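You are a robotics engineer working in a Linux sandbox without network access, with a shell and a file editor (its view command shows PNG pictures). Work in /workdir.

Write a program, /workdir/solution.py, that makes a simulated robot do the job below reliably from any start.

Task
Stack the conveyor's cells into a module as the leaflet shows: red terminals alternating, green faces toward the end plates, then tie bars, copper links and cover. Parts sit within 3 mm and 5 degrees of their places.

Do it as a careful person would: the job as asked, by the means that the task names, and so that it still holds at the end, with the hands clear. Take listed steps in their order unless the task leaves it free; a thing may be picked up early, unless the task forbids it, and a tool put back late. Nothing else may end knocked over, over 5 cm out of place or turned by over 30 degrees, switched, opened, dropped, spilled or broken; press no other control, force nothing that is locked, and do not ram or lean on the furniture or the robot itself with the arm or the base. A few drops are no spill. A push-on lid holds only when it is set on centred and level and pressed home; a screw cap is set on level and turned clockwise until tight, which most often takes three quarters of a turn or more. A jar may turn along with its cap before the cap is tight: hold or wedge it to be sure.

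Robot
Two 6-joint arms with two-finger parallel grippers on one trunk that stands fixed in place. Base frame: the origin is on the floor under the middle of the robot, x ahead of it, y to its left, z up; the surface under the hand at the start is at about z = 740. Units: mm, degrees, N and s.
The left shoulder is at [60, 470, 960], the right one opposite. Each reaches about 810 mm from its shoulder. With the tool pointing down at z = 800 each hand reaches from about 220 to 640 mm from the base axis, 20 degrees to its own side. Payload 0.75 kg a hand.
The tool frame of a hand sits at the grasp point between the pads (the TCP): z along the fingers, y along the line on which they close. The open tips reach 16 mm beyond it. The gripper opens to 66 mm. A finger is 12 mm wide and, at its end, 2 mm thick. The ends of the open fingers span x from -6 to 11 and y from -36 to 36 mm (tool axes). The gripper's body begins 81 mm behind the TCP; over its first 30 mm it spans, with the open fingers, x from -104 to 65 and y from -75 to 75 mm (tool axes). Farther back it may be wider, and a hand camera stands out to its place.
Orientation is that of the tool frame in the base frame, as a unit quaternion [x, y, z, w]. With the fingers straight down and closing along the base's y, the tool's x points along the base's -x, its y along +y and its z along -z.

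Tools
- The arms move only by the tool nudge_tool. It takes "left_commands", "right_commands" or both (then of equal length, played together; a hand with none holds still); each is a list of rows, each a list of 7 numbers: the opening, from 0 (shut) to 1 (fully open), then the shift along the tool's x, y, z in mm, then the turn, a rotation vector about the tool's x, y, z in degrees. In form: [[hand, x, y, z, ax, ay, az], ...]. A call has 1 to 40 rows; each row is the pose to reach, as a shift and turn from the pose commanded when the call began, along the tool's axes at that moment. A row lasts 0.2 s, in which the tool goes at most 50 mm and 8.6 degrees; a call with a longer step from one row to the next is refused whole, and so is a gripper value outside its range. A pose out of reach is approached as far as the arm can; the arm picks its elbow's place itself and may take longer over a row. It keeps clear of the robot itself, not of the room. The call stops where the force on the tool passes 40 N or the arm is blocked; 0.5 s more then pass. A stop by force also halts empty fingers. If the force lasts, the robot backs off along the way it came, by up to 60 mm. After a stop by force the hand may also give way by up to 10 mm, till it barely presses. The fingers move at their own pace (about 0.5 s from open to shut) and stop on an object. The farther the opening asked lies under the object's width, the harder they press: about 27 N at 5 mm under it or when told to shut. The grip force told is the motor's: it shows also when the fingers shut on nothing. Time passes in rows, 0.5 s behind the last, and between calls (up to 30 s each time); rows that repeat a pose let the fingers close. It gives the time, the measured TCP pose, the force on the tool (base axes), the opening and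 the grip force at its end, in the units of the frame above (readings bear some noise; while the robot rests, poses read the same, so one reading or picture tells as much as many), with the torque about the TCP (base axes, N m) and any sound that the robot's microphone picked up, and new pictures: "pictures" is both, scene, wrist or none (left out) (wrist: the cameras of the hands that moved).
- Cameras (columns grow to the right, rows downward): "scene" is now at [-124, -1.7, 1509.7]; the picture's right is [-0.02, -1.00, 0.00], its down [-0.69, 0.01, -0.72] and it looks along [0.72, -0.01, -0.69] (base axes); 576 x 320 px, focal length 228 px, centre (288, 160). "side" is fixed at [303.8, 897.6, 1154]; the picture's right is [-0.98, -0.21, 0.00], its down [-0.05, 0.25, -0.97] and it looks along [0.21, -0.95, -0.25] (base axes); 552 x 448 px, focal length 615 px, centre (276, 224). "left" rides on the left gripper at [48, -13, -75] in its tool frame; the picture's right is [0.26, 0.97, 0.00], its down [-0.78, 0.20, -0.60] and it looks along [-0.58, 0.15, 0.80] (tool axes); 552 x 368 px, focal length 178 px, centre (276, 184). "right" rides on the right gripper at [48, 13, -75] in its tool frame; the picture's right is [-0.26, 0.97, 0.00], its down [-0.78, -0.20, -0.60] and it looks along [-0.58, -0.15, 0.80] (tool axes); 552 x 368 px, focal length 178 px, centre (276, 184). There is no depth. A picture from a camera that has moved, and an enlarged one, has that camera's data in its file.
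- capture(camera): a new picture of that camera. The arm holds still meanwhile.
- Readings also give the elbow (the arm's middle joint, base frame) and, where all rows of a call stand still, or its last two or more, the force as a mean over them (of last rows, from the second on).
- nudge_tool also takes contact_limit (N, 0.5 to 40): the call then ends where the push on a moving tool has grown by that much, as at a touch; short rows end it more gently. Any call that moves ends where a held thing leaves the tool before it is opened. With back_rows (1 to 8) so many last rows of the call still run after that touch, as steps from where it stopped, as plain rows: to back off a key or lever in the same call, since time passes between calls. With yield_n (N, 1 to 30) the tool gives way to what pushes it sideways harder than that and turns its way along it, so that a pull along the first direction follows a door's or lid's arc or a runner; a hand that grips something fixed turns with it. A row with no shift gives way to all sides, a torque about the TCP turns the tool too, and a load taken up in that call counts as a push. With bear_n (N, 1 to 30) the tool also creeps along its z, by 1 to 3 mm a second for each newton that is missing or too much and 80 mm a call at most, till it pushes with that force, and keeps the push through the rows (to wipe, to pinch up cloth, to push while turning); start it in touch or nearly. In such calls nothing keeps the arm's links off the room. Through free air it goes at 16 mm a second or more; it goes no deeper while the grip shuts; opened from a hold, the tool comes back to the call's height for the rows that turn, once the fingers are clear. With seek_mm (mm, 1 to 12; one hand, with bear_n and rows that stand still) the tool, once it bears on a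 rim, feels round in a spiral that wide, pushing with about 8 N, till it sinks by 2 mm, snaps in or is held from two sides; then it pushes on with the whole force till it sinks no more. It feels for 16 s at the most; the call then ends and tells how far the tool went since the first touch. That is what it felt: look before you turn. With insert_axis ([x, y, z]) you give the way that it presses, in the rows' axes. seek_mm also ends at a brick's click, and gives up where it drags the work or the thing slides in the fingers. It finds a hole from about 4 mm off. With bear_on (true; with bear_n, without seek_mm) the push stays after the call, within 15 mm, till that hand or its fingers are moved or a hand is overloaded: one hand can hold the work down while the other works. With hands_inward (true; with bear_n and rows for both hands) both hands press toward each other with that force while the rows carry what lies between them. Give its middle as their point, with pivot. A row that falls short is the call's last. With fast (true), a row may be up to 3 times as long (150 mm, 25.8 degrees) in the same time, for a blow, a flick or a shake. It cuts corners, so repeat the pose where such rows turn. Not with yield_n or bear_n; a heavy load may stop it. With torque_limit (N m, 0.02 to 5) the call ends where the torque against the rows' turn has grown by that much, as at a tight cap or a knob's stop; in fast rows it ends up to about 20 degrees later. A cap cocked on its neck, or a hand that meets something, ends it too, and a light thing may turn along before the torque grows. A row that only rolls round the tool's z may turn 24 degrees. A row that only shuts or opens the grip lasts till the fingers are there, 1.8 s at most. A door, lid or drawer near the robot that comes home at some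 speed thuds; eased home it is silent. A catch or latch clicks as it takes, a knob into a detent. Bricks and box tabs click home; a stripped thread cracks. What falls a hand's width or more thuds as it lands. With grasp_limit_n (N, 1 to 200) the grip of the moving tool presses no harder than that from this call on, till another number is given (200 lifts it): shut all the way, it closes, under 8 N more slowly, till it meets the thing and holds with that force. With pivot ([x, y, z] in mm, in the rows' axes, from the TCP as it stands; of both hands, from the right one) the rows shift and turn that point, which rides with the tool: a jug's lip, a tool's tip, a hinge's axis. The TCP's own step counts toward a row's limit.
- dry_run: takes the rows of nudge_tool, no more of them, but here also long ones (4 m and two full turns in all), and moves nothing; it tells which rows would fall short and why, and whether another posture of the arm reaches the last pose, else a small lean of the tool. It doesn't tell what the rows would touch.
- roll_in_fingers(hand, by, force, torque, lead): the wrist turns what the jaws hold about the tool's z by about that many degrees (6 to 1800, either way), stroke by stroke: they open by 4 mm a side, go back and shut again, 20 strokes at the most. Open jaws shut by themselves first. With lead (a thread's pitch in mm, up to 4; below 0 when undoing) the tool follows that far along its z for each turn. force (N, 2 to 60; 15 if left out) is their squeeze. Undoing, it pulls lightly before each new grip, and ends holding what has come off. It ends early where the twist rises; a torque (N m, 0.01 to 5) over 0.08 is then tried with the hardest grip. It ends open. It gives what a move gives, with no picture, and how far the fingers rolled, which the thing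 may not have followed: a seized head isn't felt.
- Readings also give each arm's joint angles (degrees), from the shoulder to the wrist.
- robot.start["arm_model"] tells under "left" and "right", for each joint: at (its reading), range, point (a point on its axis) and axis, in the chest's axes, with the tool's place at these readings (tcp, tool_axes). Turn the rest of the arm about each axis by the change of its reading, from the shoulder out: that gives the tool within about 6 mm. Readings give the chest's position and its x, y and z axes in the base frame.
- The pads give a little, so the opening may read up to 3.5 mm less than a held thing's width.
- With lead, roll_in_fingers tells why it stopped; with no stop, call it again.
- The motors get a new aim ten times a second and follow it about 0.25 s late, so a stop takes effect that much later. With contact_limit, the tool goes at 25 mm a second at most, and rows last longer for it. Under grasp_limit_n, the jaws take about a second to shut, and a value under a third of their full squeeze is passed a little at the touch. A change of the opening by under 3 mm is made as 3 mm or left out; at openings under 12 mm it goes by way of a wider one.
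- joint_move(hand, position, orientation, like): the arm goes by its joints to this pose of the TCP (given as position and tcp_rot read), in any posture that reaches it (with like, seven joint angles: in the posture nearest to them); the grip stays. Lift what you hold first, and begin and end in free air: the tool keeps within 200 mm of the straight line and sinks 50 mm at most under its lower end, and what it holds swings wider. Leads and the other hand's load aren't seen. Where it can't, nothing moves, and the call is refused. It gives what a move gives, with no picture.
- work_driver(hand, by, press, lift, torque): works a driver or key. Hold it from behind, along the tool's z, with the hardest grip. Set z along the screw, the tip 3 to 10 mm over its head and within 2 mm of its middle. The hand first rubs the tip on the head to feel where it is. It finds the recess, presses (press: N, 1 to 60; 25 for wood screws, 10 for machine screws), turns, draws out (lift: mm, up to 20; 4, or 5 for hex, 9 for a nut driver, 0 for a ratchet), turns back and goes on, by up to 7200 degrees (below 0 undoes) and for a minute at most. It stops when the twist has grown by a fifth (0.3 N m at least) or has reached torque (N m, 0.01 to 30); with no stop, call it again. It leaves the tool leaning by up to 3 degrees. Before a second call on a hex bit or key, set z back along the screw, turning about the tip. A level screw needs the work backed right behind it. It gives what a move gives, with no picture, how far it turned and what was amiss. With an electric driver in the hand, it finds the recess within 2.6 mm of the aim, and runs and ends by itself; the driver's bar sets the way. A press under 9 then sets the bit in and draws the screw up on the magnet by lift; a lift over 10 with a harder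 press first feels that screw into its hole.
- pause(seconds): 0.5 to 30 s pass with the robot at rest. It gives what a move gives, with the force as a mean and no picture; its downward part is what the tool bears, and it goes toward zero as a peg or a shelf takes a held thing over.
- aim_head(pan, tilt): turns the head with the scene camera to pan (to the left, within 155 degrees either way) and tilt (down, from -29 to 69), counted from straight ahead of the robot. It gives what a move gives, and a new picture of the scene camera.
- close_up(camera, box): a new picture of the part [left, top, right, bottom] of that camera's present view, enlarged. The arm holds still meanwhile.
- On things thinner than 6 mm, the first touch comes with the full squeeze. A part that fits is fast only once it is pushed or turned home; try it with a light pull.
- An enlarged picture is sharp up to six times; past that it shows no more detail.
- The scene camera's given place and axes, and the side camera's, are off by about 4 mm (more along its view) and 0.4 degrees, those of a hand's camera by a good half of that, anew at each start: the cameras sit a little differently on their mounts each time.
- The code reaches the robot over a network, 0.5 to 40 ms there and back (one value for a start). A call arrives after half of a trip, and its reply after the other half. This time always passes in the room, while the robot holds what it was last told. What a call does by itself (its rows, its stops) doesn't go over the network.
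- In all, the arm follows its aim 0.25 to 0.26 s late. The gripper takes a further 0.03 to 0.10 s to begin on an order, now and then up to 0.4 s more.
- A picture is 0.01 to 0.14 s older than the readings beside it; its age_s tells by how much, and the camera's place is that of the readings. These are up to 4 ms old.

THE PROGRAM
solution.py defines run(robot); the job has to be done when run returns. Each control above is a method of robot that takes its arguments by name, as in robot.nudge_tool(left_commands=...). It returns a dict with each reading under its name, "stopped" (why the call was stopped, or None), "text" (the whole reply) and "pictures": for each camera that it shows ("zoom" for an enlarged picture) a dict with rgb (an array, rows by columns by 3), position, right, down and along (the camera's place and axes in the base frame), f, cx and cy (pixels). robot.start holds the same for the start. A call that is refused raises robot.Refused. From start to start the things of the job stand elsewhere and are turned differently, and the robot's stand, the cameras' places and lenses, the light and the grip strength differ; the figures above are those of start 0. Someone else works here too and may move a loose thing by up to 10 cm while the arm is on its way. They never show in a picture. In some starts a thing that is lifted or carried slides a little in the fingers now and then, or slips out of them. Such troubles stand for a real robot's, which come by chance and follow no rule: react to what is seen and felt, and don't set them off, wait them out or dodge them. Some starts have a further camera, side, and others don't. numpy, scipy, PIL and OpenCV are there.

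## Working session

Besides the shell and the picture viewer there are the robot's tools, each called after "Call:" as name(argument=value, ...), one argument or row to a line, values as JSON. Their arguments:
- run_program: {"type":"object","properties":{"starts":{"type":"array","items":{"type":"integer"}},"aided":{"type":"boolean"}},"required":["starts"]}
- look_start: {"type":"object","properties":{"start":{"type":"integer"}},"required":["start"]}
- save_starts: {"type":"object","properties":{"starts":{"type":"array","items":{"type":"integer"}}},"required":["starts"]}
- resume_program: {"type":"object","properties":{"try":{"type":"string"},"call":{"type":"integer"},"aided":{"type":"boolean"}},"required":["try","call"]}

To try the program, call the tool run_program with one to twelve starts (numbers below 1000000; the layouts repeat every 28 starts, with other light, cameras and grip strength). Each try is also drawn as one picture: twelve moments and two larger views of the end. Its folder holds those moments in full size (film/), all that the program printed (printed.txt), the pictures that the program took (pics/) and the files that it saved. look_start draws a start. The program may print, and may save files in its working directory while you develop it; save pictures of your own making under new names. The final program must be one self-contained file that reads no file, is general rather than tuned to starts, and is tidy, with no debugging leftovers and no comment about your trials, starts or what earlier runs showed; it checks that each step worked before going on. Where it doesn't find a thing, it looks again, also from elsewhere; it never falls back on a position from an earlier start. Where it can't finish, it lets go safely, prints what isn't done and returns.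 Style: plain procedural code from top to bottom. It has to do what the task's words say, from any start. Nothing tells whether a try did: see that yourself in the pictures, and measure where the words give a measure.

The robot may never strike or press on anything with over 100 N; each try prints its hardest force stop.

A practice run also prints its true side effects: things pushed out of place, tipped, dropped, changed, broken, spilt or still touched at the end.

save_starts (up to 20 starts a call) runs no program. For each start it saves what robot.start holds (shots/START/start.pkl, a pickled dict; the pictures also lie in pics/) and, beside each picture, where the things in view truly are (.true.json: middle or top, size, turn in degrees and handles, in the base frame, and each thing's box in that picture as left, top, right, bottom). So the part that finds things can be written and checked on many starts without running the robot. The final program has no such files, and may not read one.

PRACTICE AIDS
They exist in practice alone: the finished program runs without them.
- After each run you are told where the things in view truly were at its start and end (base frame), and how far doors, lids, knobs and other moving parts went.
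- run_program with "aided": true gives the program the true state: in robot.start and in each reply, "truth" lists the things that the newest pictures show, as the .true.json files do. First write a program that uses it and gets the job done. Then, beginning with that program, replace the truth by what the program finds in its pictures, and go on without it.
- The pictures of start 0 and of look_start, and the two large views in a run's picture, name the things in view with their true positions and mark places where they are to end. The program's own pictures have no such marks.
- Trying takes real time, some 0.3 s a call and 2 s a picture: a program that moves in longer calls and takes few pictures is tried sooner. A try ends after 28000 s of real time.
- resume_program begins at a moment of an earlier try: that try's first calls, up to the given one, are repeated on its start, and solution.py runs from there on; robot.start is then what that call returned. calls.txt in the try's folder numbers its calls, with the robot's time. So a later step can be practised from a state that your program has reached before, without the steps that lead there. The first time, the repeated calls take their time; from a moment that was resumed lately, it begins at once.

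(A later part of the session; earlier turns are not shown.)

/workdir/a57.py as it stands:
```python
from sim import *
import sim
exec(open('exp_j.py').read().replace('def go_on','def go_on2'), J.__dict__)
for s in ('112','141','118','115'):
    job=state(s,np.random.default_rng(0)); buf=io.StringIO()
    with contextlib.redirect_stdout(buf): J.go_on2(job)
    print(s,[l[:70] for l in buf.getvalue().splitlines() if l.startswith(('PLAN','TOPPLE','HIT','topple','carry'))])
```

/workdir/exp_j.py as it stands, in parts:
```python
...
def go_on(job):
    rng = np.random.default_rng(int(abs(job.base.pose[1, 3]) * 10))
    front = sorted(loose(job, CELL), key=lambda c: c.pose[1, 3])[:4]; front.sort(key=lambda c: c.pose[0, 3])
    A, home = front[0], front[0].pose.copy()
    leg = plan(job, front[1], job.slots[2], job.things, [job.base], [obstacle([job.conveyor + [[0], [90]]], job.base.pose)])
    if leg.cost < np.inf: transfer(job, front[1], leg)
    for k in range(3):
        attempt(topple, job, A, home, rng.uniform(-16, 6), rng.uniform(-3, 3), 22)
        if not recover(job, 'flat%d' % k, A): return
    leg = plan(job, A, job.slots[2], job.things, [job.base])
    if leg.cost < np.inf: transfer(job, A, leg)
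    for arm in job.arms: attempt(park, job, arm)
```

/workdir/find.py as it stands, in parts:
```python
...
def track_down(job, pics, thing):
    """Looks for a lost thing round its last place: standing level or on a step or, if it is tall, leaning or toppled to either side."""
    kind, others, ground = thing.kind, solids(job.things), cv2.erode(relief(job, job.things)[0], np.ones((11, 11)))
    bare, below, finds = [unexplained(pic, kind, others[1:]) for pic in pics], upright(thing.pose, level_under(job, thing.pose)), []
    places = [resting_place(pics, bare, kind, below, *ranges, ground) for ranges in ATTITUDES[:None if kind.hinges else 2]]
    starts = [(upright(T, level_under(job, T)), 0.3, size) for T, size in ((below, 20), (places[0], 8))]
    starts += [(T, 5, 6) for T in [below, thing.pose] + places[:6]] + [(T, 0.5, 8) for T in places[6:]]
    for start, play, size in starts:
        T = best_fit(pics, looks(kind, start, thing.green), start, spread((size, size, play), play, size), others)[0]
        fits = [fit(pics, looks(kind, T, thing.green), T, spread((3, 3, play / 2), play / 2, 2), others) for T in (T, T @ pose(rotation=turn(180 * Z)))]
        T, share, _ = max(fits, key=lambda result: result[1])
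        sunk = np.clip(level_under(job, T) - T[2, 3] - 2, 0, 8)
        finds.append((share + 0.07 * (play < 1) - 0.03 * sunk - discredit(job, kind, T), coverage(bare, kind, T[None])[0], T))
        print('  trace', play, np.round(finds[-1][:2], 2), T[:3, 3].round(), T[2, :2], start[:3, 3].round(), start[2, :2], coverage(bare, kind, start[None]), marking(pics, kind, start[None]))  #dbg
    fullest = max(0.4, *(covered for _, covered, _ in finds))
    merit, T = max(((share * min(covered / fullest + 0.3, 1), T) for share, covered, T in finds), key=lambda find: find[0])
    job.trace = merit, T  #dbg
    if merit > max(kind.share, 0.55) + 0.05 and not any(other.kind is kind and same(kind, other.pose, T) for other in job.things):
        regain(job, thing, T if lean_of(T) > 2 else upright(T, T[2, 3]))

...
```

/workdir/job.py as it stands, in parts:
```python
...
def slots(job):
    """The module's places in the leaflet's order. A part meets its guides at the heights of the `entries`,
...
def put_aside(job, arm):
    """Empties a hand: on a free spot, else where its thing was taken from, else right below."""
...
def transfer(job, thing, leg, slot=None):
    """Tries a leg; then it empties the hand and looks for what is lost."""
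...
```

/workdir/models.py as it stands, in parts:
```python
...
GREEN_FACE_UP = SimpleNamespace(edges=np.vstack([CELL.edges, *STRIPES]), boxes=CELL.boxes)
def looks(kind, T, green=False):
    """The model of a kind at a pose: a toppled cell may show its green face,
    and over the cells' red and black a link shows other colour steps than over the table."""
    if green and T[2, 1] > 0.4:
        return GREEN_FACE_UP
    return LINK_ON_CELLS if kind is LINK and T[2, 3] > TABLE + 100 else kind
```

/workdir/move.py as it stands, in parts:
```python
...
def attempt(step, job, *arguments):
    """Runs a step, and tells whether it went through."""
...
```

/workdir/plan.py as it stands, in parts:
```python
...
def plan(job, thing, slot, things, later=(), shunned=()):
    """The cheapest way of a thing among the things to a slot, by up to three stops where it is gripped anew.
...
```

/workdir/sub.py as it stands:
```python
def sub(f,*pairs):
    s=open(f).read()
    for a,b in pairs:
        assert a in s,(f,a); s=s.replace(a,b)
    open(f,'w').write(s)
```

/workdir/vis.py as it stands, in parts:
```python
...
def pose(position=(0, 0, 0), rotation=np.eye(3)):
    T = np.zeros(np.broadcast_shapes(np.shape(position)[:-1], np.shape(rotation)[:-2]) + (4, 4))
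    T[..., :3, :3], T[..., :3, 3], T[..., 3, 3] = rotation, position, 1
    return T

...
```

```bash
cd /workdir && cat > tmp/e.py <<'EOF'
from sub import sub
sub('find.py',('''T, share, _ = max(fits, key=lambda result: result[1])''','''T, share, _ = max(fits, key=lambda result: result[1] + 0.1 * (looks(kind, result[0], thing.green) is GREEN_FACE_UP))'''))
sub('exp_j.py',
("A, home = front[0], front[0].pose.copy()","A, home = front[1], front[1].pose.copy()"),
("leg = plan(job, front[1], job.slots[2]","leg = plan(job, front[0], job.slots[1]"),
("transfer(job, front[1], leg)","transfer(job, front[0], leg)"),
("rng.uniform(-16, 6), rng.uniform(-3, 3), 22","rng.uniform(-2, 20), rng.uniform(-3, 3), -22"),
("leg = plan(job, A, job.slots[2], job.things, [job.base])","leg = plan(job, A, job.slots[2], job.things)"),
("    if leg.cost < np.inf: transfer(job, A, leg)","    if leg.cost < np.inf: attempt(take, job, leg.arm, A, leg.grasp); put_aside(job, leg.arm)"))
EOF
PYTHONPATH=. python3 tmp/e.py; python3 a57.py | cut -c1-300;  python3 build.py vis.py models.py arm.py see.py move.py plan.py hand.py find.py job.py exp_j.py
```

```text
112 ['PLAN r c15 D46L30 q47H>54H(1,30,24) cell [324.53 116.1  790.  ]', 'TOPPLE 5.182178739800411 18.59742774039263 0.44963771022901344 -22', 'TOPPLE 5.182178739800411 -0.200056001427803 -0.5993090257996467 -22', 'TOPPLE 5.182178739800411 7.3748238901205845 0.23463548053739736 -22']
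141 ['PLAN r c17 D38L37 q52H>57H(-19,-7,24) cell [328.82 157.   790.  ]', 'TOPPLE 5.182178739800411 18.901742948132593 0.2651637773806712 -22', 'TOPPLE 5.182178739800411 14.630485719853848 1.4777640568215276 -22', 'TOPPLE 5.182178739800411 18.507978893248442 1.5059332080582628 -22']
118 ['PLAN l c14 D40L15 q11>53H(-20,86,24) cell [333.88 214.53 790.  ]', 'TOPPLE 5.182178739800411 4.01862031567196 1.2363629286330546 -22', 'TOPPLE 5.182178739800411 -1.1752840668313034 -2.0753027139830493 -22', 'TOPPLE 5.182178739800411 9.434079132667655 1.0546009390805215 -22']
115 ['PLAN r c15 D39L23 q42H>45H(1,12,24) cell [332.66  68.97 790.  ]', 'TOPPLE 5.182178739800411 1.6069436841942895 1.017239854788146 -22', 'TOPPLE 5.182178739800411 17.166724887247785 -2.5585816805878485 -22', 'TOPPLE 5.182178739800411 15.56029855724093 -2.2598134989783993 -22']
```

Call:
run_program(
  starts=[112,141,118,115],
)

```text
start 112: the program ran to its end; ended at 747 s after 294 calls; force stops 0; side effects: none; picture: runs/046_start112/film.png
truly, at the start (base frame, mm): green-faced short cell middle [333.0, 117.0, 842.0], turned -180.0 degrees; short cell middle [405.0, 117.0, 842.0], turned -180.0 degrees; short cell middle [477.0, 117.0, 842.0], turned -180.0 degrees; short cell middle [549.0, 117.0, 842.0], turned -180.0 degrees; short cell middle [333.0, 283.0, 842.0], turned -180.0 degrees; short cell middle [405.0, 283.0, 842.0], turned -180.0 degrees; short cell middle [549.0, 283.0, 842.0], turned -180.0 degrees; green-faced short cell middle [477.0, 283.0, 842.0], turned -180.0 degrees; eared end plate middle [663.0, -214.0, 802.0], turned -12.0 degrees; tie bar middle [412.0, -541.0, 745.0], turned -89.0 degrees; eared end plate middle [608.0, -101.0, 802.0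], turned 0.0 degrees; tie bar middle [464.0, -539.0, 745.0], turned -84.0 degrees; copper link middle [282.0, -592.0, 745.0], turned 112.0 degrees; copper link middle [360.0, -454.0, 745.0], turned -114.0 degrees; copper link middle [286.0, -519.0, 745.0], turned 72.0 degrees; copper link middle [308.0, -714.0, 745.0], turned -10.0 degrees
truly, at the end (base frame, mm): green-faced short cell middle [453.0, -219.0, 816.0], turned -30.0 degrees; short cell middle [350.0, 118.0, 811.0], turned 178.0 degrees; short cell middle [477.0, 117.0, 842.0], turned 180.0 degrees; short cell middle [549.0, 117.0, 842.0], turned -180.0 degrees; short cell middle [333.0, 283.0, 842.0], turned -180.0 degrees; short cell middle [405.0, 283.0, 842.0], turned -180.0 degrees; short cell middle [549.0, 283.0, 842.0], turned -180.0 degrees; green-faced short cell middle [477.0, 283.0, 842.0], turned -180.0 degrees; eared end plate middle [663.0, -214.0, 802.0], turned -12.0 degrees; tie bar middle [412.0, -541.0, 745.0], turned -89.0 degrees; eared end plate middle [608.0, -101.0, 802.0], turned 0.0 degrees; tie bar middle [464.0, -539.0, 745.0], turned -84.0 degrees; copper link middle [282.0, -592.0, 745.0], turned 112.0 degrees; copper link middle [360.0, -454.0, 745.0], turned -114.0 degrees; copper link middle [286.0, -519.0, 745.0], turned 72.0 degrees; copper link middle [308.0, -714.0, 745.0], turned -10.0 degrees

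start 141: the program ran to its end; ended at 263 s after 119 calls; force stops 0; side effects: none; picture: runs/046_start141/film.png
truly, at the start (base frame, mm): green-faced short cell middle [333.0, 167.0, 842.0], turned -180.0 degrees; short cell middle [405.0, 167.0, 842.0], turned -180.0 degrees; short cell middle [477.0, 167.0, 842.0], turned -180.0 degrees; short cell middle [549.0, 167.0, 842.0], turned -180.0 degrees; short cell middle [333.0, 333.0, 842.0], turned -180.0 degrees; short cell middle [405.0, 333.0, 842.0], turned -180.0 degrees; short cell middle [549.0, 333.0, 842.0], turned -180.0 degrees; green-faced short cell middle [477.0, 333.0, 842.0], turned -180.0 degrees; eared end plate middle [655.0, -165.0, 802.0], turned 0.0 degrees; tie bar middle [400.0, -455.0, 745.0], turned -90.0 degrees; eared end plate middle [590.0, -58.0, 802.0], turned 5.0 degrees; tie bar middle [454.0, -482.0, 745.0], turned -89.0 degrees; copper link middle [297.0, -157.0, 745.0], turned -64.0 degrees; copper link middle [293.0, -403.0, 745.0], turned 97.0 degrees; copper link middle [299.0, -515.0, 745.0], turned -153.0 degrees; copper link middle [350.0, -643.0, 745.0], turned 8.0 degrees
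truly, at the end (base frame, mm): green-faced short cell middle [435.0, -55.0, 816.0], turned 180.0 degrees; short cell middle [353.0, 166.0, 811.0], turned 157.0 degrees; short cell middle [477.0, 167.0, 842.0], turned -180.0 degrees; short cell middle [549.0, 167.0, 842.0], turned -180.0 degrees; short cell middle [333.0, 333.0, 842.0], turned -180.0 degrees; short cell middle [405.0, 333.0, 842.0], turned -180.0 degrees; short cell middle [549.0, 333.0, 842.0], turned -180.0 degrees; green-faced short cell middle [477.0, 333.0, 842.0], turned -180.0 degrees; eared end plate middle [655.0, -165.0, 802.0], turned 0.0 degrees; tie bar middle [400.0, -455.0, 745.0], turned -90.0 degrees; eared end plate middle [590.0, -58.0, 802.0], turned 5.0 degrees; tie bar middle [454.0, -482.0, 745.0], turned -89.0 degrees; copper link middle [297.0, -157.0, 745.0], turned -64.0 degrees; copper link middle [293.0, -403.0, 745.0], turned 97.0 degrees; copper link middle [299.0, -515.0, 745.0], turned -153.0 degrees; copper link middle [350.0, -643.0, 745.0], turned 8.0 degrees

start 118: the program ran to its end; ended at 297 s after 135 calls; force stops 0; side effects: none; picture: runs/046_start118/film.png
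truly, at the start (base frame, mm): green-faced short cell middle [333.0, 217.0, 842.0], turned -180.0 degrees; short cell middle [405.0, 217.0, 842.0], turned -180.0 degrees; short cell middle [477.0, 217.0, 842.0], turned -180.0 degrees; short cell middle [549.0, 217.0, 842.0], turned -180.0 degrees; short cell middle [333.0, 383.0, 842.0], turned -180.0 degrees; short cell middle [405.0, 383.0, 842.0], turned -180.0 degrees; short cell middle [549.0, 383.0, 842.0], turned -180.0 degrees; green-faced short cell middle [477.0, 383.0, 842.0], turned -180.0 degrees; eared end plate middle [667.0, -129.0, 802.0], turned 0.0 degrees; tie bar middle [399.0, -389.0, 745.0], turned -86.0 degrees; eared end plate middle [601.0, -30.0, 802.0], turned 12.0 degrees; tie bar middle [448.0, -402.0, 745.0], turned -87.0 degrees; copper link middle [295.0, -239.0, 745.0], turned -73.0 degrees; copper link middle [305.0, -92.0, 745.0], turned 117.0 degrees; copper link middle [323.0, -411.0, 745.0], turned -76.0 degrees; copper link middle [282.0, -488.0, 745.0], turned -83.0 degrees
truly, at the end (base frame, mm): green-faced short cell middle [435.0, -31.0, 816.0], turned 180.0 degrees; short cell middle [353.0, 223.0, 811.0], turned -169.0 degrees; short cell middle [477.0, 217.0, 842.0], turned -180.0 degrees; short cell middle [549.0, 217.0, 842.0], turned -180.0 degrees; short cell middle [333.0, 383.0, 842.0], turned -180.0 degrees; short cell middle [405.0, 383.0, 842.0], turned -180.0 degrees; short cell middle [549.0, 383.0, 842.0], turned -180.0 degrees; green-faced short cell middle [477.0, 383.0, 842.0], turned -180.0 degrees; eared end plate middle [667.0, -129.0, 802.0], turned 0.0 degrees; tie bar middle [399.0, -389.0, 745.0], turned -86.0 degrees; eared end plate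 middle [601.0, -30.0, 802.0], turned 12.0 degrees; tie bar middle [448.0, -402.0, 745.0], turned -87.0 degrees; copper link middle [295.0, -239.0, 745.0], turned -73.0 degrees; copper link middle [305.0, -92.0, 745.0], turned 117.0 degrees; copper link middle [323.0, -411.0, 745.0], turned -76.0 degrees; copper link middle [282.0, -488.0, 745.0], turned -83.0 degrees

start 115: the program ran to its end; ended at 290 s after 161 calls; force stops 0; side effects: none; picture: runs/046_start115/film.png
truly, at the start (base frame, mm): green-faced short cell middle [333.0, 67.0, 842.0], turned -180.0 degrees; short cell middle [405.0, 67.0, 842.0], turned -180.0 degrees; short cell middle [477.0, 67.0, 842.0], turned -180.0 degrees; short cell middle [549.0, 67.0, 842.0], turned -180.0 degrees; short cell middle [333.0, 233.0, 842.0], turned -180.0 degrees; short cell middle [405.0, 233.0, 842.0], turned -180.0 degrees; short cell middle [549.0, 233.0, 842.0], turned -180.0 degrees; green-faced short cell middle [477.0, 233.0, 842.0], turned -180.0 degrees; eared end plate middle [610.0, -333.0, 802.0], turned 2.0 degrees; tie bar middle [400.0, -555.0, 745.0], turned -90.0 degrees; eared end plate middle [672.0, -174.0, 802.0], turned 12.0 degrees; tie bar middle [458.0, -549.0, 745.0], turned -87.0 degrees; copper link middle [290.0, -400.0, 745.0], turned -9.0 degrees; copper link middle [372.0, -741.0, 745.0], turned 119.0 degrees; copper link middle [347.0, -540.0, 745.0], turned 73.0 degrees; copper link middle [294.0, -700.0, 745.0], turned -56.0 degrees
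truly, at the end (base frame, mm): green-faced short cell middle [456.0, -199.0, 816.0], turned -30.0 degrees; short cell middle [391.0, 74.0, 811.0], turned 169.0 degrees; short cell middle [477.0, 67.0, 842.0], turned -180.0 degrees; short cell middle [549.0, 67.0, 842.0], turned -180.0 degrees; short cell middle [333.0, 233.0, 842.0], turned -180.0 degrees; short cell middle [405.0, 233.0, 842.0], turned -180.0 degrees; short cell middle [549.0, 233.0, 842.0], turned -180.0 degrees; green-faced short cell middle [477.0, 233.0, 842.0], turned -180.0 degrees; eared end plate middle [610.0, -333.0, 802.0], turned 2.0 degrees; tie bar middle [400.0, -555.0, 745.0], turned -90.0 degrees; eared end plate middle [672.0, -174.0, 802.0], turned 12.0 degrees; tie bar middle [458.0, -549.0, 745.0], turned -87.0 degrees; copper link middle [290.0, -400.0, 745.0], turned -9.0 degrees; copper link middle [372.0, -741.0, 745.0], turned 119.0 degrees; copper link middle [347.0, -540.0, 745.0], turned 73.0 degrees; copper link middle [294.0, -700.0, 745.0], turned -56.0 degrees
```

```bash
cd /workdir && ls runs | tail -20 && for s in 112 141 118 115; do echo "=== $s"; sed -n '/TOPPLE/,$p' runs/046_start$s/out.txt | grep -v "trace\|travel\|hunt" | cut -c1-220 | head -60; done
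```

```text
042_start160
042_start165
042_start166
042_start167
043_start1
043_start112
043_start3
043_start6
044_start112
044_start115
044_start118
044_start141
045_start112
045_start115
045_start118
045_start141
046_start112
046_start115
046_start118
046_start141
=== 112
TOPPLE 5.182178739800411 18.59742774039263 0.44963771022901344 -22
  sight 0.89 [-1.06 -0.47 -0.09 -0.18  0.28  0.23]
  gap 26.2 31.4 [-0.07  0.48  0.08  0.24  0.36  0.22]
  held 0.82 [-0.46  0.05  0.14 -0.11  0.01  0.01] [0.47 0.31 0.15 0.22 0.29 0.09] 0 26.2
LOST cell [414.99 115.85 819.  ]
FOUND cell [402.8  116.09 810.89] 89 [-12.19   0.24  -8.11   0.26 -89.46   1.45]
== flat0 call 101 t 161 wall 244 cpu 43 {'joint_move': 7, 'aim_head': 1, 'close_up': 39, 'nudge_tool': 147}
STATE [403.0, 116.0, 811.0] 89 -0.02 0
PLAN RISE l c10 h-66 slip -30 cell [402.8  116.09 810.89]
  sight 0.84 [-0.43 -0.08 -0.95  0.3  -0.47 -0.26]
  sight 0.76 [ 0.36 -1.16  1.55 -0.09  0.07  0.02]
  gap 6.4 [-0.23 -0.16  0.77  0.16 -0.27  0.29]
  swung 6.7
  sink 9 0.1
  held 0.86 [ 8.4   3.22  5.32 -0.36  7.52  0.58] [1.04 0.5  0.43 0.24 0.66 0.09] 69 6.7
  steady [404.73 117.94 797.83] [-0.01  0.14] -0.004190854794386025 [-0.13 -0.02 -1.84  0.03 -7.99  0.08] 6.7
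  sink 9 3.9
  held 0.72 [ -7.23  -8.67  -7.71  -2.58 -13.85  13.52] [2.3  1.25 0.8  0.77 1.47 0.1 ] 144 6.4
  steady [419.98 119.1  797.62] [ 0.06 -0.13] 0.22992572276204162 [ 0.14  0.07 -1.77  1.77  7.47  0.44] 6.4
  sink 9 3.0
  held 0.89 [3.98 0.81 0.92 0.33 1.41 2.5 ] [0.79 0.35 0.31 0.19 0.49 0.06] 12 6.4
  steady [423.77 124.16 797.3 ] [ 0.01 -0.03] 0.25271791474060096 [0.   0.   0.7  0.13 1.9  0.01] 6.4
LOST cell [423.77 124.16 797.3 ]
FOUND cell [432.39 127.55 790.52] 0 [ 8.62  3.39 -6.79  0.11  1.9   1.11]
STATE [432.0, 128.0, 791.0] 0 0.23 0
TOPPLE inf -0.200056001427803 -0.5993090257996467 -22
  sight 0.84 [-9.54  0.32  6.94  0.45  0.36 -1.34]
  gap 26.6 31.4 [-0.51 -2.65 -2.04 -4.62 -1.84 -0.48]
  held 0.54 [-0.85  1.25 -3.28 -0.15  1.41  0.72] [0.88 2.14 1.37 1.14 0.62 0.57] 4 26.2
LOST cell [396.2  115.85 819.  ]
FOUND cell [392.36 109.43 814.82] 85 [ -3.83  -6.42  -4.18  -3.03 -85.12   1.22]
== flat1 call 161 t 290 wall 438 cpu 79 {'joint_move': 8, 'aim_head': 1, 'close_up': 52, 'nudge_tool': 290}
STATE [392.0, 109.0, 815.0] 85 0.02 0
PLAN RISE l c9 h-66 slip -30 cell [392.36 109.43 814.82]
  sight 0.86 [ 4.22  3.26 -4.34  2.15 -4.37  1.06]
  sight 0.73 [ 0.38 -0.88  0.16 -1.01 -0.   -0.16]
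  gap 6.4 [ 0.29 -0.06  0.51  0.26 -0.62  0.15]
  swung 6.4
  sink 9 0.1
  held 0.86 [ 4.31  3.55  1.98  0.08  4.56 -0.62] [1.01 0.48 0.41 0.24 0.64 0.06] 31 6.4
  steady [403.83 115.25 797.82] [-0.    0.09] -0.0065969619439710135 [-27.68  -5.57   0.18   1.16  -4.8   21.99] 6.4
  sink 9 5.1
  held 0.82 [-11.88  -8.05 -12.09  -4.58 -19.95  17.71] [1.02 1.25 0.85 0.74 0.7  0.09] 452 6.4
  steady [395.52 112.22 794.99] [ 0.01 -0.33] -0.06811326589090118 [ 0.76  0.08 -4.43 -1.33 19.47  0.11] 6.4
  sink 9 0.4
  held 0.88 [ 1.29 -1.43  0.34 -0.73 -1.07  2.47] [0.33 0.46 0.34 0.24 0.2  0.1 ] 9 6.4
  steady [397.18 114.47 795.22] [-0.02 -0.01] -0.03717490974994373 [ 0.    0.    2.78  1.12  0.78 -0.01] 6.4
LOST cell [397.18 114.47 795.22]
FOUND cell [398.05 116.18 790.03] 0 [ 0.87  1.71 -5.2   1.14  0.75 -3.06]
STATE [398.0, 116.0, 790.0] 0 0.02 0
TOPPLE 5.182178739800411 7.3748238901205845 0.23463548053739736 -22
  sight 0.9 [-3.84 -0.47 -0.28 -0.18  0.31 -0.13]
  gap 26.2 30.9 [ 0.09 -0.41  0.88  0.19  0.18  0.02]
  held 0.86 [ 0.49  0.22 -0.   -0.13  0.38 -0.22] [0.46 0.3  0.14 0.21 0.29 0.09] 1 26.2
LOST cell [403.77 115.85 819.  ]
FOUND cell [283.04 109.84 820.34] 48 [-120.73   -6.01    1.34    8.68   47.8    12.3 ]
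== flat2 call 208 t 406 wall 621 cpu 115 {'joint_move': 9, 'aim_head': 1, 'close_up': 64, 'nudge_tool': 424}
STATE [283.0, 110.0, 820.0] 48 -0.13 0
PLAN RISE l c8 h-59 slip 0 cell [283.04 109.84 820.34]
  sight 0.37 [0.23 4.48 1.92 4.02 0.27 3.63]
=== 141
TOPPLE 5.182178739800411 18.901742948132593 0.2651637773806712 -22
  sight 0.88 [-0.77  0.36 -0.54 -0.09  0.23  0.59]
  gap 26.2 22.5 [-0.69 -0.01 -0.54  0.08 -0.26 -0.15]
  held 0.87 [ 0.01 -0.04  0.41 -0.13  0.22 -0.11] [0.47 0.32 0.16 0.22 0.29 0.1 ] 0 26.2
LOST cell [419.15 156.54 819.  ]
FOUND cell [403.75 152.6  812.32] 90 [-15.41  -3.94  -6.68  -1.29 -90.46   0.35]
== flat0 call 84 t 170 wall 260 cpu 54 {'joint_move': 6, 'aim_head': 2, 'close_up': 33, 'nudge_tool': 157}
STATE [404.0, 153.0, 812.0] 90 0.01 0
PLAN RISE l c10 h-65 slip -30 cell [403.75 152.6  812.32]
  sight 0.86 [-1.34  0.92 -1.6   2.26  0.02  0.61]
  sight 0.68 [-0.47  0.24 -8.16 -1.28  7.12  0.22]
  gap 6.5 [-0.92 -0.51 -0.05  0.51 -0.51 -0.12]
  swung 6.8
  sink 9 0.1
  held 0.86 [ 2.92 -1.63 -5.74  0.24 -1.85  0.59] [1.13 0.42 0.34 0.21 0.71 0.09] 9 6.8
  steady [410.49 152.18 795.6 ] [-0.    0.01] 0.007261056891798319 [-27.76  -5.19   2.4    0.24  -0.53  22.  ] 6.8
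  sink 9 0.9
  held 0.62 [ -9.64  -8.4  -12.4   -3.84 -16.92  10.03] [0.61 1.49 0.91 0.83 0.36 0.18] 601 6.8
  steady [396.77 144.81 793.35] [-0.03 -0.27] -0.18909562394300541 [ 0.51 -0.02 -3.59 -2.97 15.43 -0.5 ] 6.8
  sink 9 1.4
  held 0.66 [ 4.19  5.72  8.25 -4.44  3.28  0.46] [0.85 1.09 0.68 0.63 0.41 0.31] 107 6.5
  steady [399.52 149.87 797.06] [0.01 0.01] -0.13749556938405316 [ 0.    0.    0.94 -0.72 -0.78 -0.  ] 6.5
LOST cell [399.52 149.87 797.06]
FOUND cell [316.06 150.94 821.87] 78 [-83.46   1.07  24.81  -6.95  77.71 -11.25]
STATE [316.0, 151.0, 822.0] 78 0.06 0
PLAN RISE l c8 h-42 slip 0 cell [316.06 150.94 821.87]
  sight 0.44 [4.3  2.93 1.12 2.6  3.56 2.05]
LOST cell [316.06 150.94 821.87]
carry: the cell is no longer there
FAILED
FOUND cell [335.54 152.22 811.48] 90 [  19.49    1.28  -10.39 -175.36    4.73  -17.6 ]
STATE [336.0, 152.0, 811.0] 90 -0.0 0
== end call 119 t 263 wall 417 cpu 92 {'joint_move': 6, 'aim_head': 2, 'close_up': 46, 'nudge_tool': 261}
=== 118
TOPPLE 5.182178739800411 4.01862031567196 1.2363629286330546 -22
  sight 0.88 [-0.2   0.33 -0.48  0.28  0.21 -0.08]
  gap 26.1 25.6 [-0.25 -0.01  0.19  0.05  0.21 -0.08]
  held 0.84 [ 0.06  0.35  0.16 -0.1  -0.37 -0.3 ] [0.47 0.42 0.21 0.28 0.29 0.11] 1 26.1
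LOST cell [409.07 214.83 819.  ]
FOUND cell [405.33 214.49 810.74] 90 [ -3.74  -0.34  -8.26   0.73 -89.67  -1.29]
== flat0 call 86 t 151 wall 216 cpu 39 {'joint_move': 6, 'aim_head': 2, 'close_up': 32, 'nudge_tool': 131}
STATE [405.0, 214.0, 811.0] 90 0.01 0
PLAN RISE l c10 h-65 slip -30 cell [405.33 214.49 810.74]
  sight 0.87 [-0.82 -0.19 -1.33 -0.19 -0.39 -0.27]
  sight 0.75 [ 0.04 -0.42  1.12  0.54  0.04 -0.06]
  gap 6.6 [ 1.18 -0.17  0.8   0.03  0.11 -0.01]
  swung 6.6
  sink 9 0.2
  held 0.85 [ 5.51  3.31  2.83  0.17  5.01 -0.97] [1.07 0.56 0.47 0.28 0.67 0.1 ] 29 6.6
  steady [410.41 217.6  798.12] [0.02 0.1 ] -0.0018306619511389561 [-27.71  -5.44  -0.12   0.2   -5.67  21.94] 6.6
  sink 9 6.1
  held not seen 0.16 6.6
tip_up: the cell is not seen in the fingers
LOST cell [381.69 217.86 791.9 ]
FOUND cell [325.07 223.49 815.9 ] 76 [-56.62   5.63  23.99  93.63  21.51 115.04]
STATE [325.0, 223.0, 816.0] 76 -0.14 0
PLAN RISE l c28 h-45 slip -15 cell [325.07 223.49 815.9 ]
  sight 0.53 [-9.46 -2.08 -3.33 -0.42  5.98  3.98]
LOST cell [325.07 223.49 815.9 ]
carry: the cell is no longer there
FAILED
FOUND cell [319.15 216.61 826.6 ] 80 [  -5.92   -6.88   10.71 -171.81   14.56  -36.02]
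STATE [319.0, 217.0, 827.0] 80 0.09 0
PLAN RISE l c8 h-42 slip 0 cell [319.15 216.61 826.6 ]
  sight 0.53 [ 3.18 -0.48 -2.47  0.65 10.61 -1.33]
LOST cell [319.15 216.61 826.6 ]
carry: the cell is no longer there
FAILED
FOUND cell [304.76 208.65 803.7 ] 42 [ -14.39   -7.97  -22.9  -135.43    0.61  -74.58]
STATE [305.0, 209.0, 804.0] 42 0.15 0
PLAN RISE l c8 h-6 slip 0 cell [304.76 208.65 803.7 ]
  sight 0.69 [ 1.78  1.66  0.75 -5.73  0.98 -4.35]
  sight 0.27 [9.24 6.68 2.52 0.79 7.17 0.18]
LOST cell [306.54 210.31 804.45]
carry: the cell is no longer there
FAILED
FOUND cell [308.03 202.91 845.65] 85 [  1.49  -7.4   41.2  151.8   -0.23  74.58]
== end call 135 t 297 wall 451 cpu 111 {'joint_move': 7, 'aim_head': 2, 'close_up': 53, 'nudge_tool': 269}
=== 115
TOPPLE 5.182178739800411 1.6069436841942895 1.017239854788146 -22
  sight 0.88 [-0.08 -0.15  0.56  0.07  0.25  0.44]
  gap 26.2 32.4 [ 0.98 -0.02  0.31  0.73 -0.07 -0.17]
  held 0.89 [ 0.46  0.16  0.46  0.01 -0.03 -0.18] [0.47 0.43 0.2  0.29 0.29 0.12] 1 26.2
LOST cell [405.55  69.02 819.  ]
FOUND cell [404.27  66.55 810.93] 89 [ -1.28  -2.47  -8.07  -0.04 -89.26  -0.47]
== flat0 call 111 t 177 wall 257 cpu 46 {'joint_move': 6, 'aim_head': 2, 'close_up': 39, 'nudge_tool': 157}
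STATE [404.0, 67.0, 811.0] 89 0.01 0
PLAN RISE l c10 h-67 slip -30 cell [404.27  66.55 810.93]
  sight 0.88 [-0.1  -0.35 -0.77  0.02 -0.16 -0.08]
  sight 0.74 [-0.25 -2.23  1.48  0.4  -0.1  -0.1 ]
  gap 6.5 [-0.66 -0.26  0.5  -0.04 -0.08  0.16]
  swung 6.5
  sink 9 0.1
  held 0.86 [ 5.82  4.19  1.67  0.29  6.36 -0.05] [0.98 0.43 0.37 0.22 0.61 0.06] 80 6.5
  steady [411.24  68.33 799.07] [-0.    0.12] 0.0037162042910998025 [-0.09 -0.   -1.55 -0.02 -6.72  0.01] 6.5
  sink 9 3.1
  held 0.93 [ -6.31  -7.35  -6.8    0.84 -11.11  11.59] [1.12 0.61 0.4  0.35 0.71 0.06] 164 6.3
  steady [423.87  70.68 798.12] [ 0.02 -0.11] 0.18701108509457456 [ 0.08  0.02 -1.42  1.15  6.04  0.13] 6.3
  sink 9 1.7
  held 0.9 [-1.87 -0.2   1.97 -0.52 -2.23  1.88] [0.98 0.43 0.33 0.25 0.62 0.06] 12 6.1
  steady [427.87  73.72 796.28] [-0.01 -0.06] 0.21820702193780828 [ 0.    0.    1.72  1.51  3.2  -0.02] 6.1
LOST cell [427.87  73.72 796.28]
FOUND cell [436.69  79.47 790.57] 0 [ 8.82  5.75 -5.71  1.49  3.21  0.61]
STATE [437.0, 79.0, 791.0] 0 0.21 0
TOPPLE inf 17.166724887247785 -2.5585816805878485 -22
  sight 0.78 [-8.34 -2.02  8.57  0.51 -0.27 -0.68]
LOST cell [428.34  77.45 799.13]
topple: something is in the way of the fingers
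== flat1 call 161 t 290 wall 414 cpu 63 {'joint_move': 7, 'aim_head': 2, 'close_up': 49, 'nudge_tool': 283}
STATE [428.0, 77.0, 799.0] 0 0.22 1
== end call 161 t 290 wall 414 cpu 63 {'joint_move': 7, 'aim_head': 2, 'close_up': 49, 'nudge_tool': 283}
```

```bash
cd /workdir && wc -l vis.py models.py arm.py see.py move.py plan.py hand.py find.py job.py && cat job.py
```

```text
   244 vis.py
   119 models.py
    54 arm.py
   125 see.py
   265 move.py
   391 plan.py
   346 hand.py
   181 find.py
   231 job.py
  1956 total
from find import *

def tilted(home, angle):
    """A cell leaning away from its neighbour on its far edge, which leaves room for the finger between them."""
    edge = home[:3, 3] + 13.25 * Y
    return pose(edge, turn(-angle * X)) @ pose(-edge) @ home

def slots(job):
    """The module's places in the leaflet's order. A part meets its guides at the heights of the `entries`,
    is let go at one of the `seats` and comes to rest at one of the `homes`."""
    def slot(kind, place, yaw, entries, tolerance, centring, aside=0, holders=(), half=0, green=False):
        homes = [pose(place, turn(angle * Z)) for angle in ([yaw] if kind is CELL else [yaw, yaw + 180])]
        seats = [tilted(homes[0], angle) for angle in (8.5, 11, 14.5, 18, 21)] if kind is CELL else homes
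        return SimpleNamespace(kind=kind, homes=job.base.pose @ homes, seats=job.base.pose @ seats, entries=entries, tolerance=tolerance, centring=centring,
                               aside=aside, green=green, holders=holders, points=apply(job.base.pose @ homes[0], [(-half, 0, 15), (half, 0, 15)]))
    plates = [slot(PLATE, (0, side * PLATE_Y, FLOOR), 0, [POSTS], (1, 0.4, 1.2, 0.6, 0.6, 0.3), (0.6, 1.5, 1.5, 1.5, 1, 1), 12 * side) for side in (-1, 1)]
    cells = [slot(CELL, (0, (k - 3.5) * PITCH, FLOOR), 0 if k % 2 else 180, [POSTS, RAILS] if k == 7 else [RAILS], (0.4, 1.5, 1.2, 1, 0.5, 0.6),
                  (1, 0.45, 1.5, 1, 1, 0.5), 14, green=k in (0, 7)) for k in range(8)]
    bars = [slot(BAR, (x, 0, FLOOR + DECK), 90, [16], (0.4, 0.4, 1.2, 0.4, 1, 0.25), (0.6, 0.6, 1.5, 0.6, 1.5, 0.4), holders=(0, 9), half=PLATE_Y) for x in (26, -26)]
    links = [slot(LINK, (-56 if k % 2 else 56, (k - 3) * PITCH, FLOOR + 95.3), 90, [8.5], (0.5, 0.5, 1.2, 2, 2, 1.5), (0.55, 0.55, 1.5, 2, 2, 1.5),
                  holders=(k + 1, k + 2), half=PITCH / 2) for k in (6, 4, 2, 0, 5, 3, 1)]
    cover = slot(COVER, (0, 0, FLOOR + DECK - 1), 90, [13], (0.4, 0.4, 1.2, 0.4, 0.6, 0.25), (0.6, 0.6, 1.5, 0.6, 1, 0.4), holders=(0, 9), half=PLATE_Y)
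    return [plates[0], *cells, plates[1], *bars, *links, cover]

def finished(job):
    """The cells and plates that are still to come, in their places."""
    return [part(slot.kind, slot.homes[0]) for slot in job.slots[len(job.stack):10]]

def next_slot(job, thing):
    return next(slot for slot in job.slots[len(job.stack):] + job.slots if slot.kind is thing.kind and slot.green == thing.green)

def obstacle(boxes, T):
    return part(SimpleNamespace(body=np.array(boxes), boxes=np.array(boxes)), T)

def at_home(thing):
    miss = difference(thing.pose, thing.home)
    return np.hypot(*miss[:2]) < 2.7 and abs(miss[5]) < 4

def check(job, arm, thing, slot):
    """Makes sure that a part is in its place, by a second look if the first leaves doubt. One that can't be bettered stays."""
    things = [thing] + (job.stack[:-4:-1] if len(job.stack) < 10 else slot.mates)
    thing.stops.append(thing.home)
    seen = inspect(job, arm, things)
    if not (seen and at_home(thing)) and attempt(view_from, job, arm, thing.home[:3, 3], 0, 10, 0, 200):
        thing.pose = thing.home
        seen = inspect(job, arm, things)
    if not seen:
        lose(job, thing)
        raise Mishap(f'the {thing.kind.name} is not seen in its place')
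    need(at_home(thing) or thing.kind is CELL or len(thing.failures) > 1 or plan(job, thing, slot, job.things).cost > 15,
         f'the {thing.kind.name} is off its place')

def carry(job, thing, leg, slot):
    """Carries out a planned leg. A part that comes to its seat joins the stack if it is then seen to be in its place."""
    arm = leg.arm
    print('PLAN', desc(job, thing, leg), thing.kind.name, thing.pose[:3, 3])  #dbg
    if lean_of(thing.pose) > 12:
        review(job, thing, VIEWS[len(thing.failures) % 3])
    make_room(job, arm)
    if leg.grasp.index < 0:
        return stand_up(job, arm, thing, leg.grasp, leg.slip)
    take(job, arm, thing, leg.grasp)
    if np.abs(difference(arm.grip, inv(leg.grasp.hold))[3:]).max() > 4:
        leg = plan(job, thing, *leg.task)
        need(leg.cost < np.inf, f'there is no way on for the {thing.kind.name} as it lies in the fingers')
        print('ANEW', desc(job, thing, leg))  #dbg
    if not leg.last:
        return set_down(job, arm, leg.goal, leg.dragged)
    insert(job, arm, slot, leg.goal)
    check(job, arm, thing, slot)
    thing.fixed = True
    job.stack.append(thing)

def put_aside(job, arm):
    """Empties a hand: on a free spot, else where its thing was taken from, else right below."""
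    if arm.held and not slipped(arm):
        leg = plan(job, arm.held, next_slot(job, arm.held), job.things, [job.base])
        if leg.cost < np.inf and not leg.dragged:
            attempt(set_down, job, arm, leg.goal)
    if arm.held and not slipped(arm):
        attempt(set_down, job, arm, arm.source)
    if arm.held:
        attempt(give_up, job, arm)

def transfer(job, thing, leg, slot=None):
    """Tries a leg; then it empties the hand and looks for what is lost."""
    if not attempt(carry, job, thing, leg, slot):
        print('FAILED')  #dbg
        thing.failures.append((leg.arm.name, leg.grasp.index))
    put_aside(job, leg.arm)
    leg.arm.offset = pose()
    if not job.searched:
        search(job)

def intrudes(thing, rooms):
    return hidden(thing.pose[:3, 3] + 900 * Z, outline(thing), solids(rooms)).any()

def move_aside(job, thing, rooms):
    """Moves a loose thing away if it reaches into one of the rooms. Tells whether it went about that."""
    later = [job.base] + ([] if thing.kind is CELL else finished(job))
    if not intrudes(thing, rooms) or (leg := plan(job, thing, next_slot(job, thing), job.things, later, rooms)).cost == np.inf:
        return False
    transfer(job, thing, leg)
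    return True

def clear_way(job, thing, slot, cost):
    """Moves one of the loose things aside that lie in a slot, or that bar an easier way of a thing to it: links or, if there is no way at all, any.
    If they only bar a later leg of the only way, the thing makes the first. Tells whether anything was moved."""
    others = [other for other in apart_from(job.things, thing) if not other.fixed]
    if any(move_aside(job, other, [obstacle(thing.kind.body + [[-8], [8]], slot.seats[0])]) for other in others):
        return True
    for least, kinds in (np.inf if thing.kind is LINK else 12, [LINK]), (np.inf, [LINK, CELL]), (np.inf, [kind for kind, _ in PARTS]):
        movable = [other for other in others if any(other.kind is kind for kind in kinds)]
        if cost < least or (easier := plan(job, thing, slot, apart_from(job.things, *movable))).cost >= cost - 2:
            continue
        rooms = [obstacle(thing.kind.body + [[-22], [22]], moved(easier.goal, share * difference(thing.pose, easier.goal))) for share in np.linspace(0, 1, 8)]
        ends = [rooms[0], rooms[-1]][:1 + (cost == np.inf)]
        rooms += [obstacle(boxes + [[-20], [20]], thing.pose @ easier.grasp.reach) for boxes in (HAND_BOXES, np.array([((0, -20, -70), (0, 20, 0))]))]
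        barring = [(other, rooms if other.kind.hinges else ends) for other in movable]
        if any(move_aside(job, *bar) for bar in barring):
            return True
        if cost == np.inf and not easier.last and not any(intrudes(*bar) for bar in barring):
            transfer(job, thing, easier)
            return True
    return False

def outlook(job, thing, slot):
    """The least cost of a part for a slot that follows the cells, and its first leg if that is best made before they come.
    The table before the stack stays free for the cells."""
    stack, front = finished(job)[:-1 if slot.kind is PLATE else None], obstacle([((-300, -100, 0), (100, 200, 5))], job.base.pose)
    waiting = plan(job, thing, slot, apart_from(job.things, *loose(job, CELL)) + stack).cost
    leg = plan(job, thing, slot, job.things, stack + [front]) if waiting > 9 else None
    print('  outlook', thing.kind.name, round(waiting, 1), leg and round(leg.cost, 1))  #dbg
    return (leg.cost, leg) if leg and leg.cost < waiting - 1 else (waiting, None)

def prepare(job):
    """Brings forward the parts that the stack of cells would shut off."""
    for slot in job.slots[9], job.slots[10], job.slots[12], job.slots[-1]:
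        for thing in loose(job, slot.kind):
            for _ in range(4):
                if job.lost or not (leg := outlook(job, thing, slot)[1]):
                    break
                transfer(job, thing, leg)

def choose(job, slot):
    """The loose part for a slot, and its first leg: one that is under way or near if it is easy to fetch, else the easiest.
    A cell is best not lifted over the one before it in its lane. The first end plate is the one that would lose most by waiting."""
    front, choices = job.base.pose[:2, 3] - (150, 0), []
    for thing in sorted(loose(job, slot.kind), key=lambda thing: (not thing.stops, np.linalg.norm(thing.pose[:2, 3] - front))):
        if thing.green == slot.green and not (job.stack and choices and choices[-1][0] < 15):
            leg = plan(job, thing, slot, job.things)
            behind = any((np.abs((thing.pose - cell.pose)[:3, 3] - (0, 170, 0)) < (30, 90, 10)).all() for cell in loose(job, CELL))
            choices.append((leg.cost + 10 * behind - (0 if job.stack else min(outlook(job, thing, job.slots[9])[0], 200)), thing, leg))
    return min(choices, key=lambda choice: choice[0], default=[None] * 3)[1:]

def raise_fallen(job):
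    """Stands up one of the loose parts that lean or lie on their side. Tells whether it went about that."""
    for thing in job.things:
        if not thing.fixed and abs(thing.pose[2, 1]) > 0.2 and len(thing.failures) < 6 and (leg := plan_rise(job, thing)).cost < np.inf:
            transfer(job, thing, leg)
            return True
    return False

def fill(job, slot):
    """Brings the part that is easiest to fetch to a slot, trying anew after mishaps. Tells whether it is seated."""
    slot.mates, count = [job.stack[k] for k in slot.holders], len(job.stack)
    for view in VIEWS * 2:
        if not job.searched or not any(thing.green == slot.green for thing in loose(job, slot.kind)):
            search(job)
        if raise_fallen(job):
            continue
        thing, leg = choose(job, slot)
        if not thing or slot.kind is CELL and job.greens < 2:
            return False
        if clear_way(job, thing, slot, leg.cost):
            continue
        if leg.cost < np.inf:
            transfer(job, thing, leg, slot)
        else:
            print('NO PLAN', thing.kind.name, thing.pose[:3, 3])  #dbg
            attempt(review, job, thing, view)
        if len(job.stack) > count:
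            return True
    return False

def get_ready(job):
    """Clears the view, finds the parts and measures the arms against them."""
    for arm in job.arms:
        jump(job, arm, arm.q - (0, 10, -4, 0, 0, 0))
        arm.parked = jump(job, arm, reading_for(arm, park_pose(arm)))
        attempt(park, job, arm)
    need(any(survey(job, pan, tilt) for pan, tilt in ((-14, 48), (10, 44), (-38, 44))), 'the fixture and the cells are not seen')
    cells, job.slots = loose(job, CELL), slots(job)
    job.searched = not wanting(job)
    mark(job, 'seen')  #dbg
    if LAST < 0: return  #dbg
    marks = [(cells, pose(np.mean([cell.pose[:3, 3] for cell in cells], 0))), ([job.base], job.base.pose)]
    for arm, order in zip(job.arms, (marks, marks[::-1])):
        need(any(calibrate(job, arm, *mark) for mark in order), f'the {arm.name} camera does not show enough')

def build(job):
    """Fills the slots in their order."""
    for slot in job.slots[len(job.stack):]:
        if len(job.stack) >= LAST: return  #dbg
        mark(job, 's%d' % len(job.stack))  #dbg
        if len(job.stack) == 1:
            prepare(job)
            mark(job, 'p')  #dbg
        need(fill(job, slot), f'no {slot.kind.name} could be put in its place')

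def run(robot):
    arms = [new_arm(hand, as_picture(robot.start['pictures'][hand])) for hand in SIDE]
    job = SimpleNamespace(robot=robot, arms=arms, things=[], furniture=[(pose(), np.array([ROBOT_DECK]))], stack=[], misses=[])
    mark(job, 'start')  #dbg
    note(job, robot.start)
    if not attempt(get_ready, job):
        print('Not done: nothing was stacked.')
        return
    go_on(job)  #dbg
def go_on(job):  #dbg
    if not attempt(build, job):
        print('Not done, as these parts are missing:', ', '.join(slot.kind.name for slot in job.slots[len(job.stack):]))
    for arm in job.arms:
        put_aside(job, arm)
        attempt(park, job, arm)
LAST = 20  #dbg
def desc(job,thing,leg):  #dbg
    if leg.grasp.index<0: return 'RISE %s c%.0f h%d slip %d'%(leg.arm.name[0],leg.cost,leg.grasp.index,leg.slip)  #dbg
    qa=reading_for(leg.arm,thing.pose@leg.grasp.reach); qb=reading_for(leg.arm,leg.goal@leg.grasp.hold); w=thing.kind.weight  #dbg
    lean=np.degrees(np.arccos(-leg.grasp.hold[2,2])); ask=np.linalg.norm(rotvec((inv(leg.grasp.hold)@leg.grasp.reach)[:3,:3]))  #dbg
    return '%s c%.0f '%(leg.arm.name[0],leg.cost)+'DRAG'*leg.dragged+('D%.0f'%(overlap(CELL,leg.grasp.hold)-12) if thing.kind is CELL else '')+'L%.0f%s%s q%.0f%s>%.0f%s%s'%(lean,'x' if not leg.grasp.seats else '','a%.0f'%ask if ask>1 else '',qa[1],'H'*int(too_heavy(qa,w+.5)),qb[1],'H'*int(too_heavy(qb,w+.5)),('t%.0f/%.0f'%(np.degrees(np.arccos(leg.goal[2,2])),qb[2]) if thing.kind is CELL else '') if leg.last else '(%.0f,%.0f,%.0f)'%tuple(leg.goal[:3,3]-job.base.pose[:3,3]))  #dbg
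```

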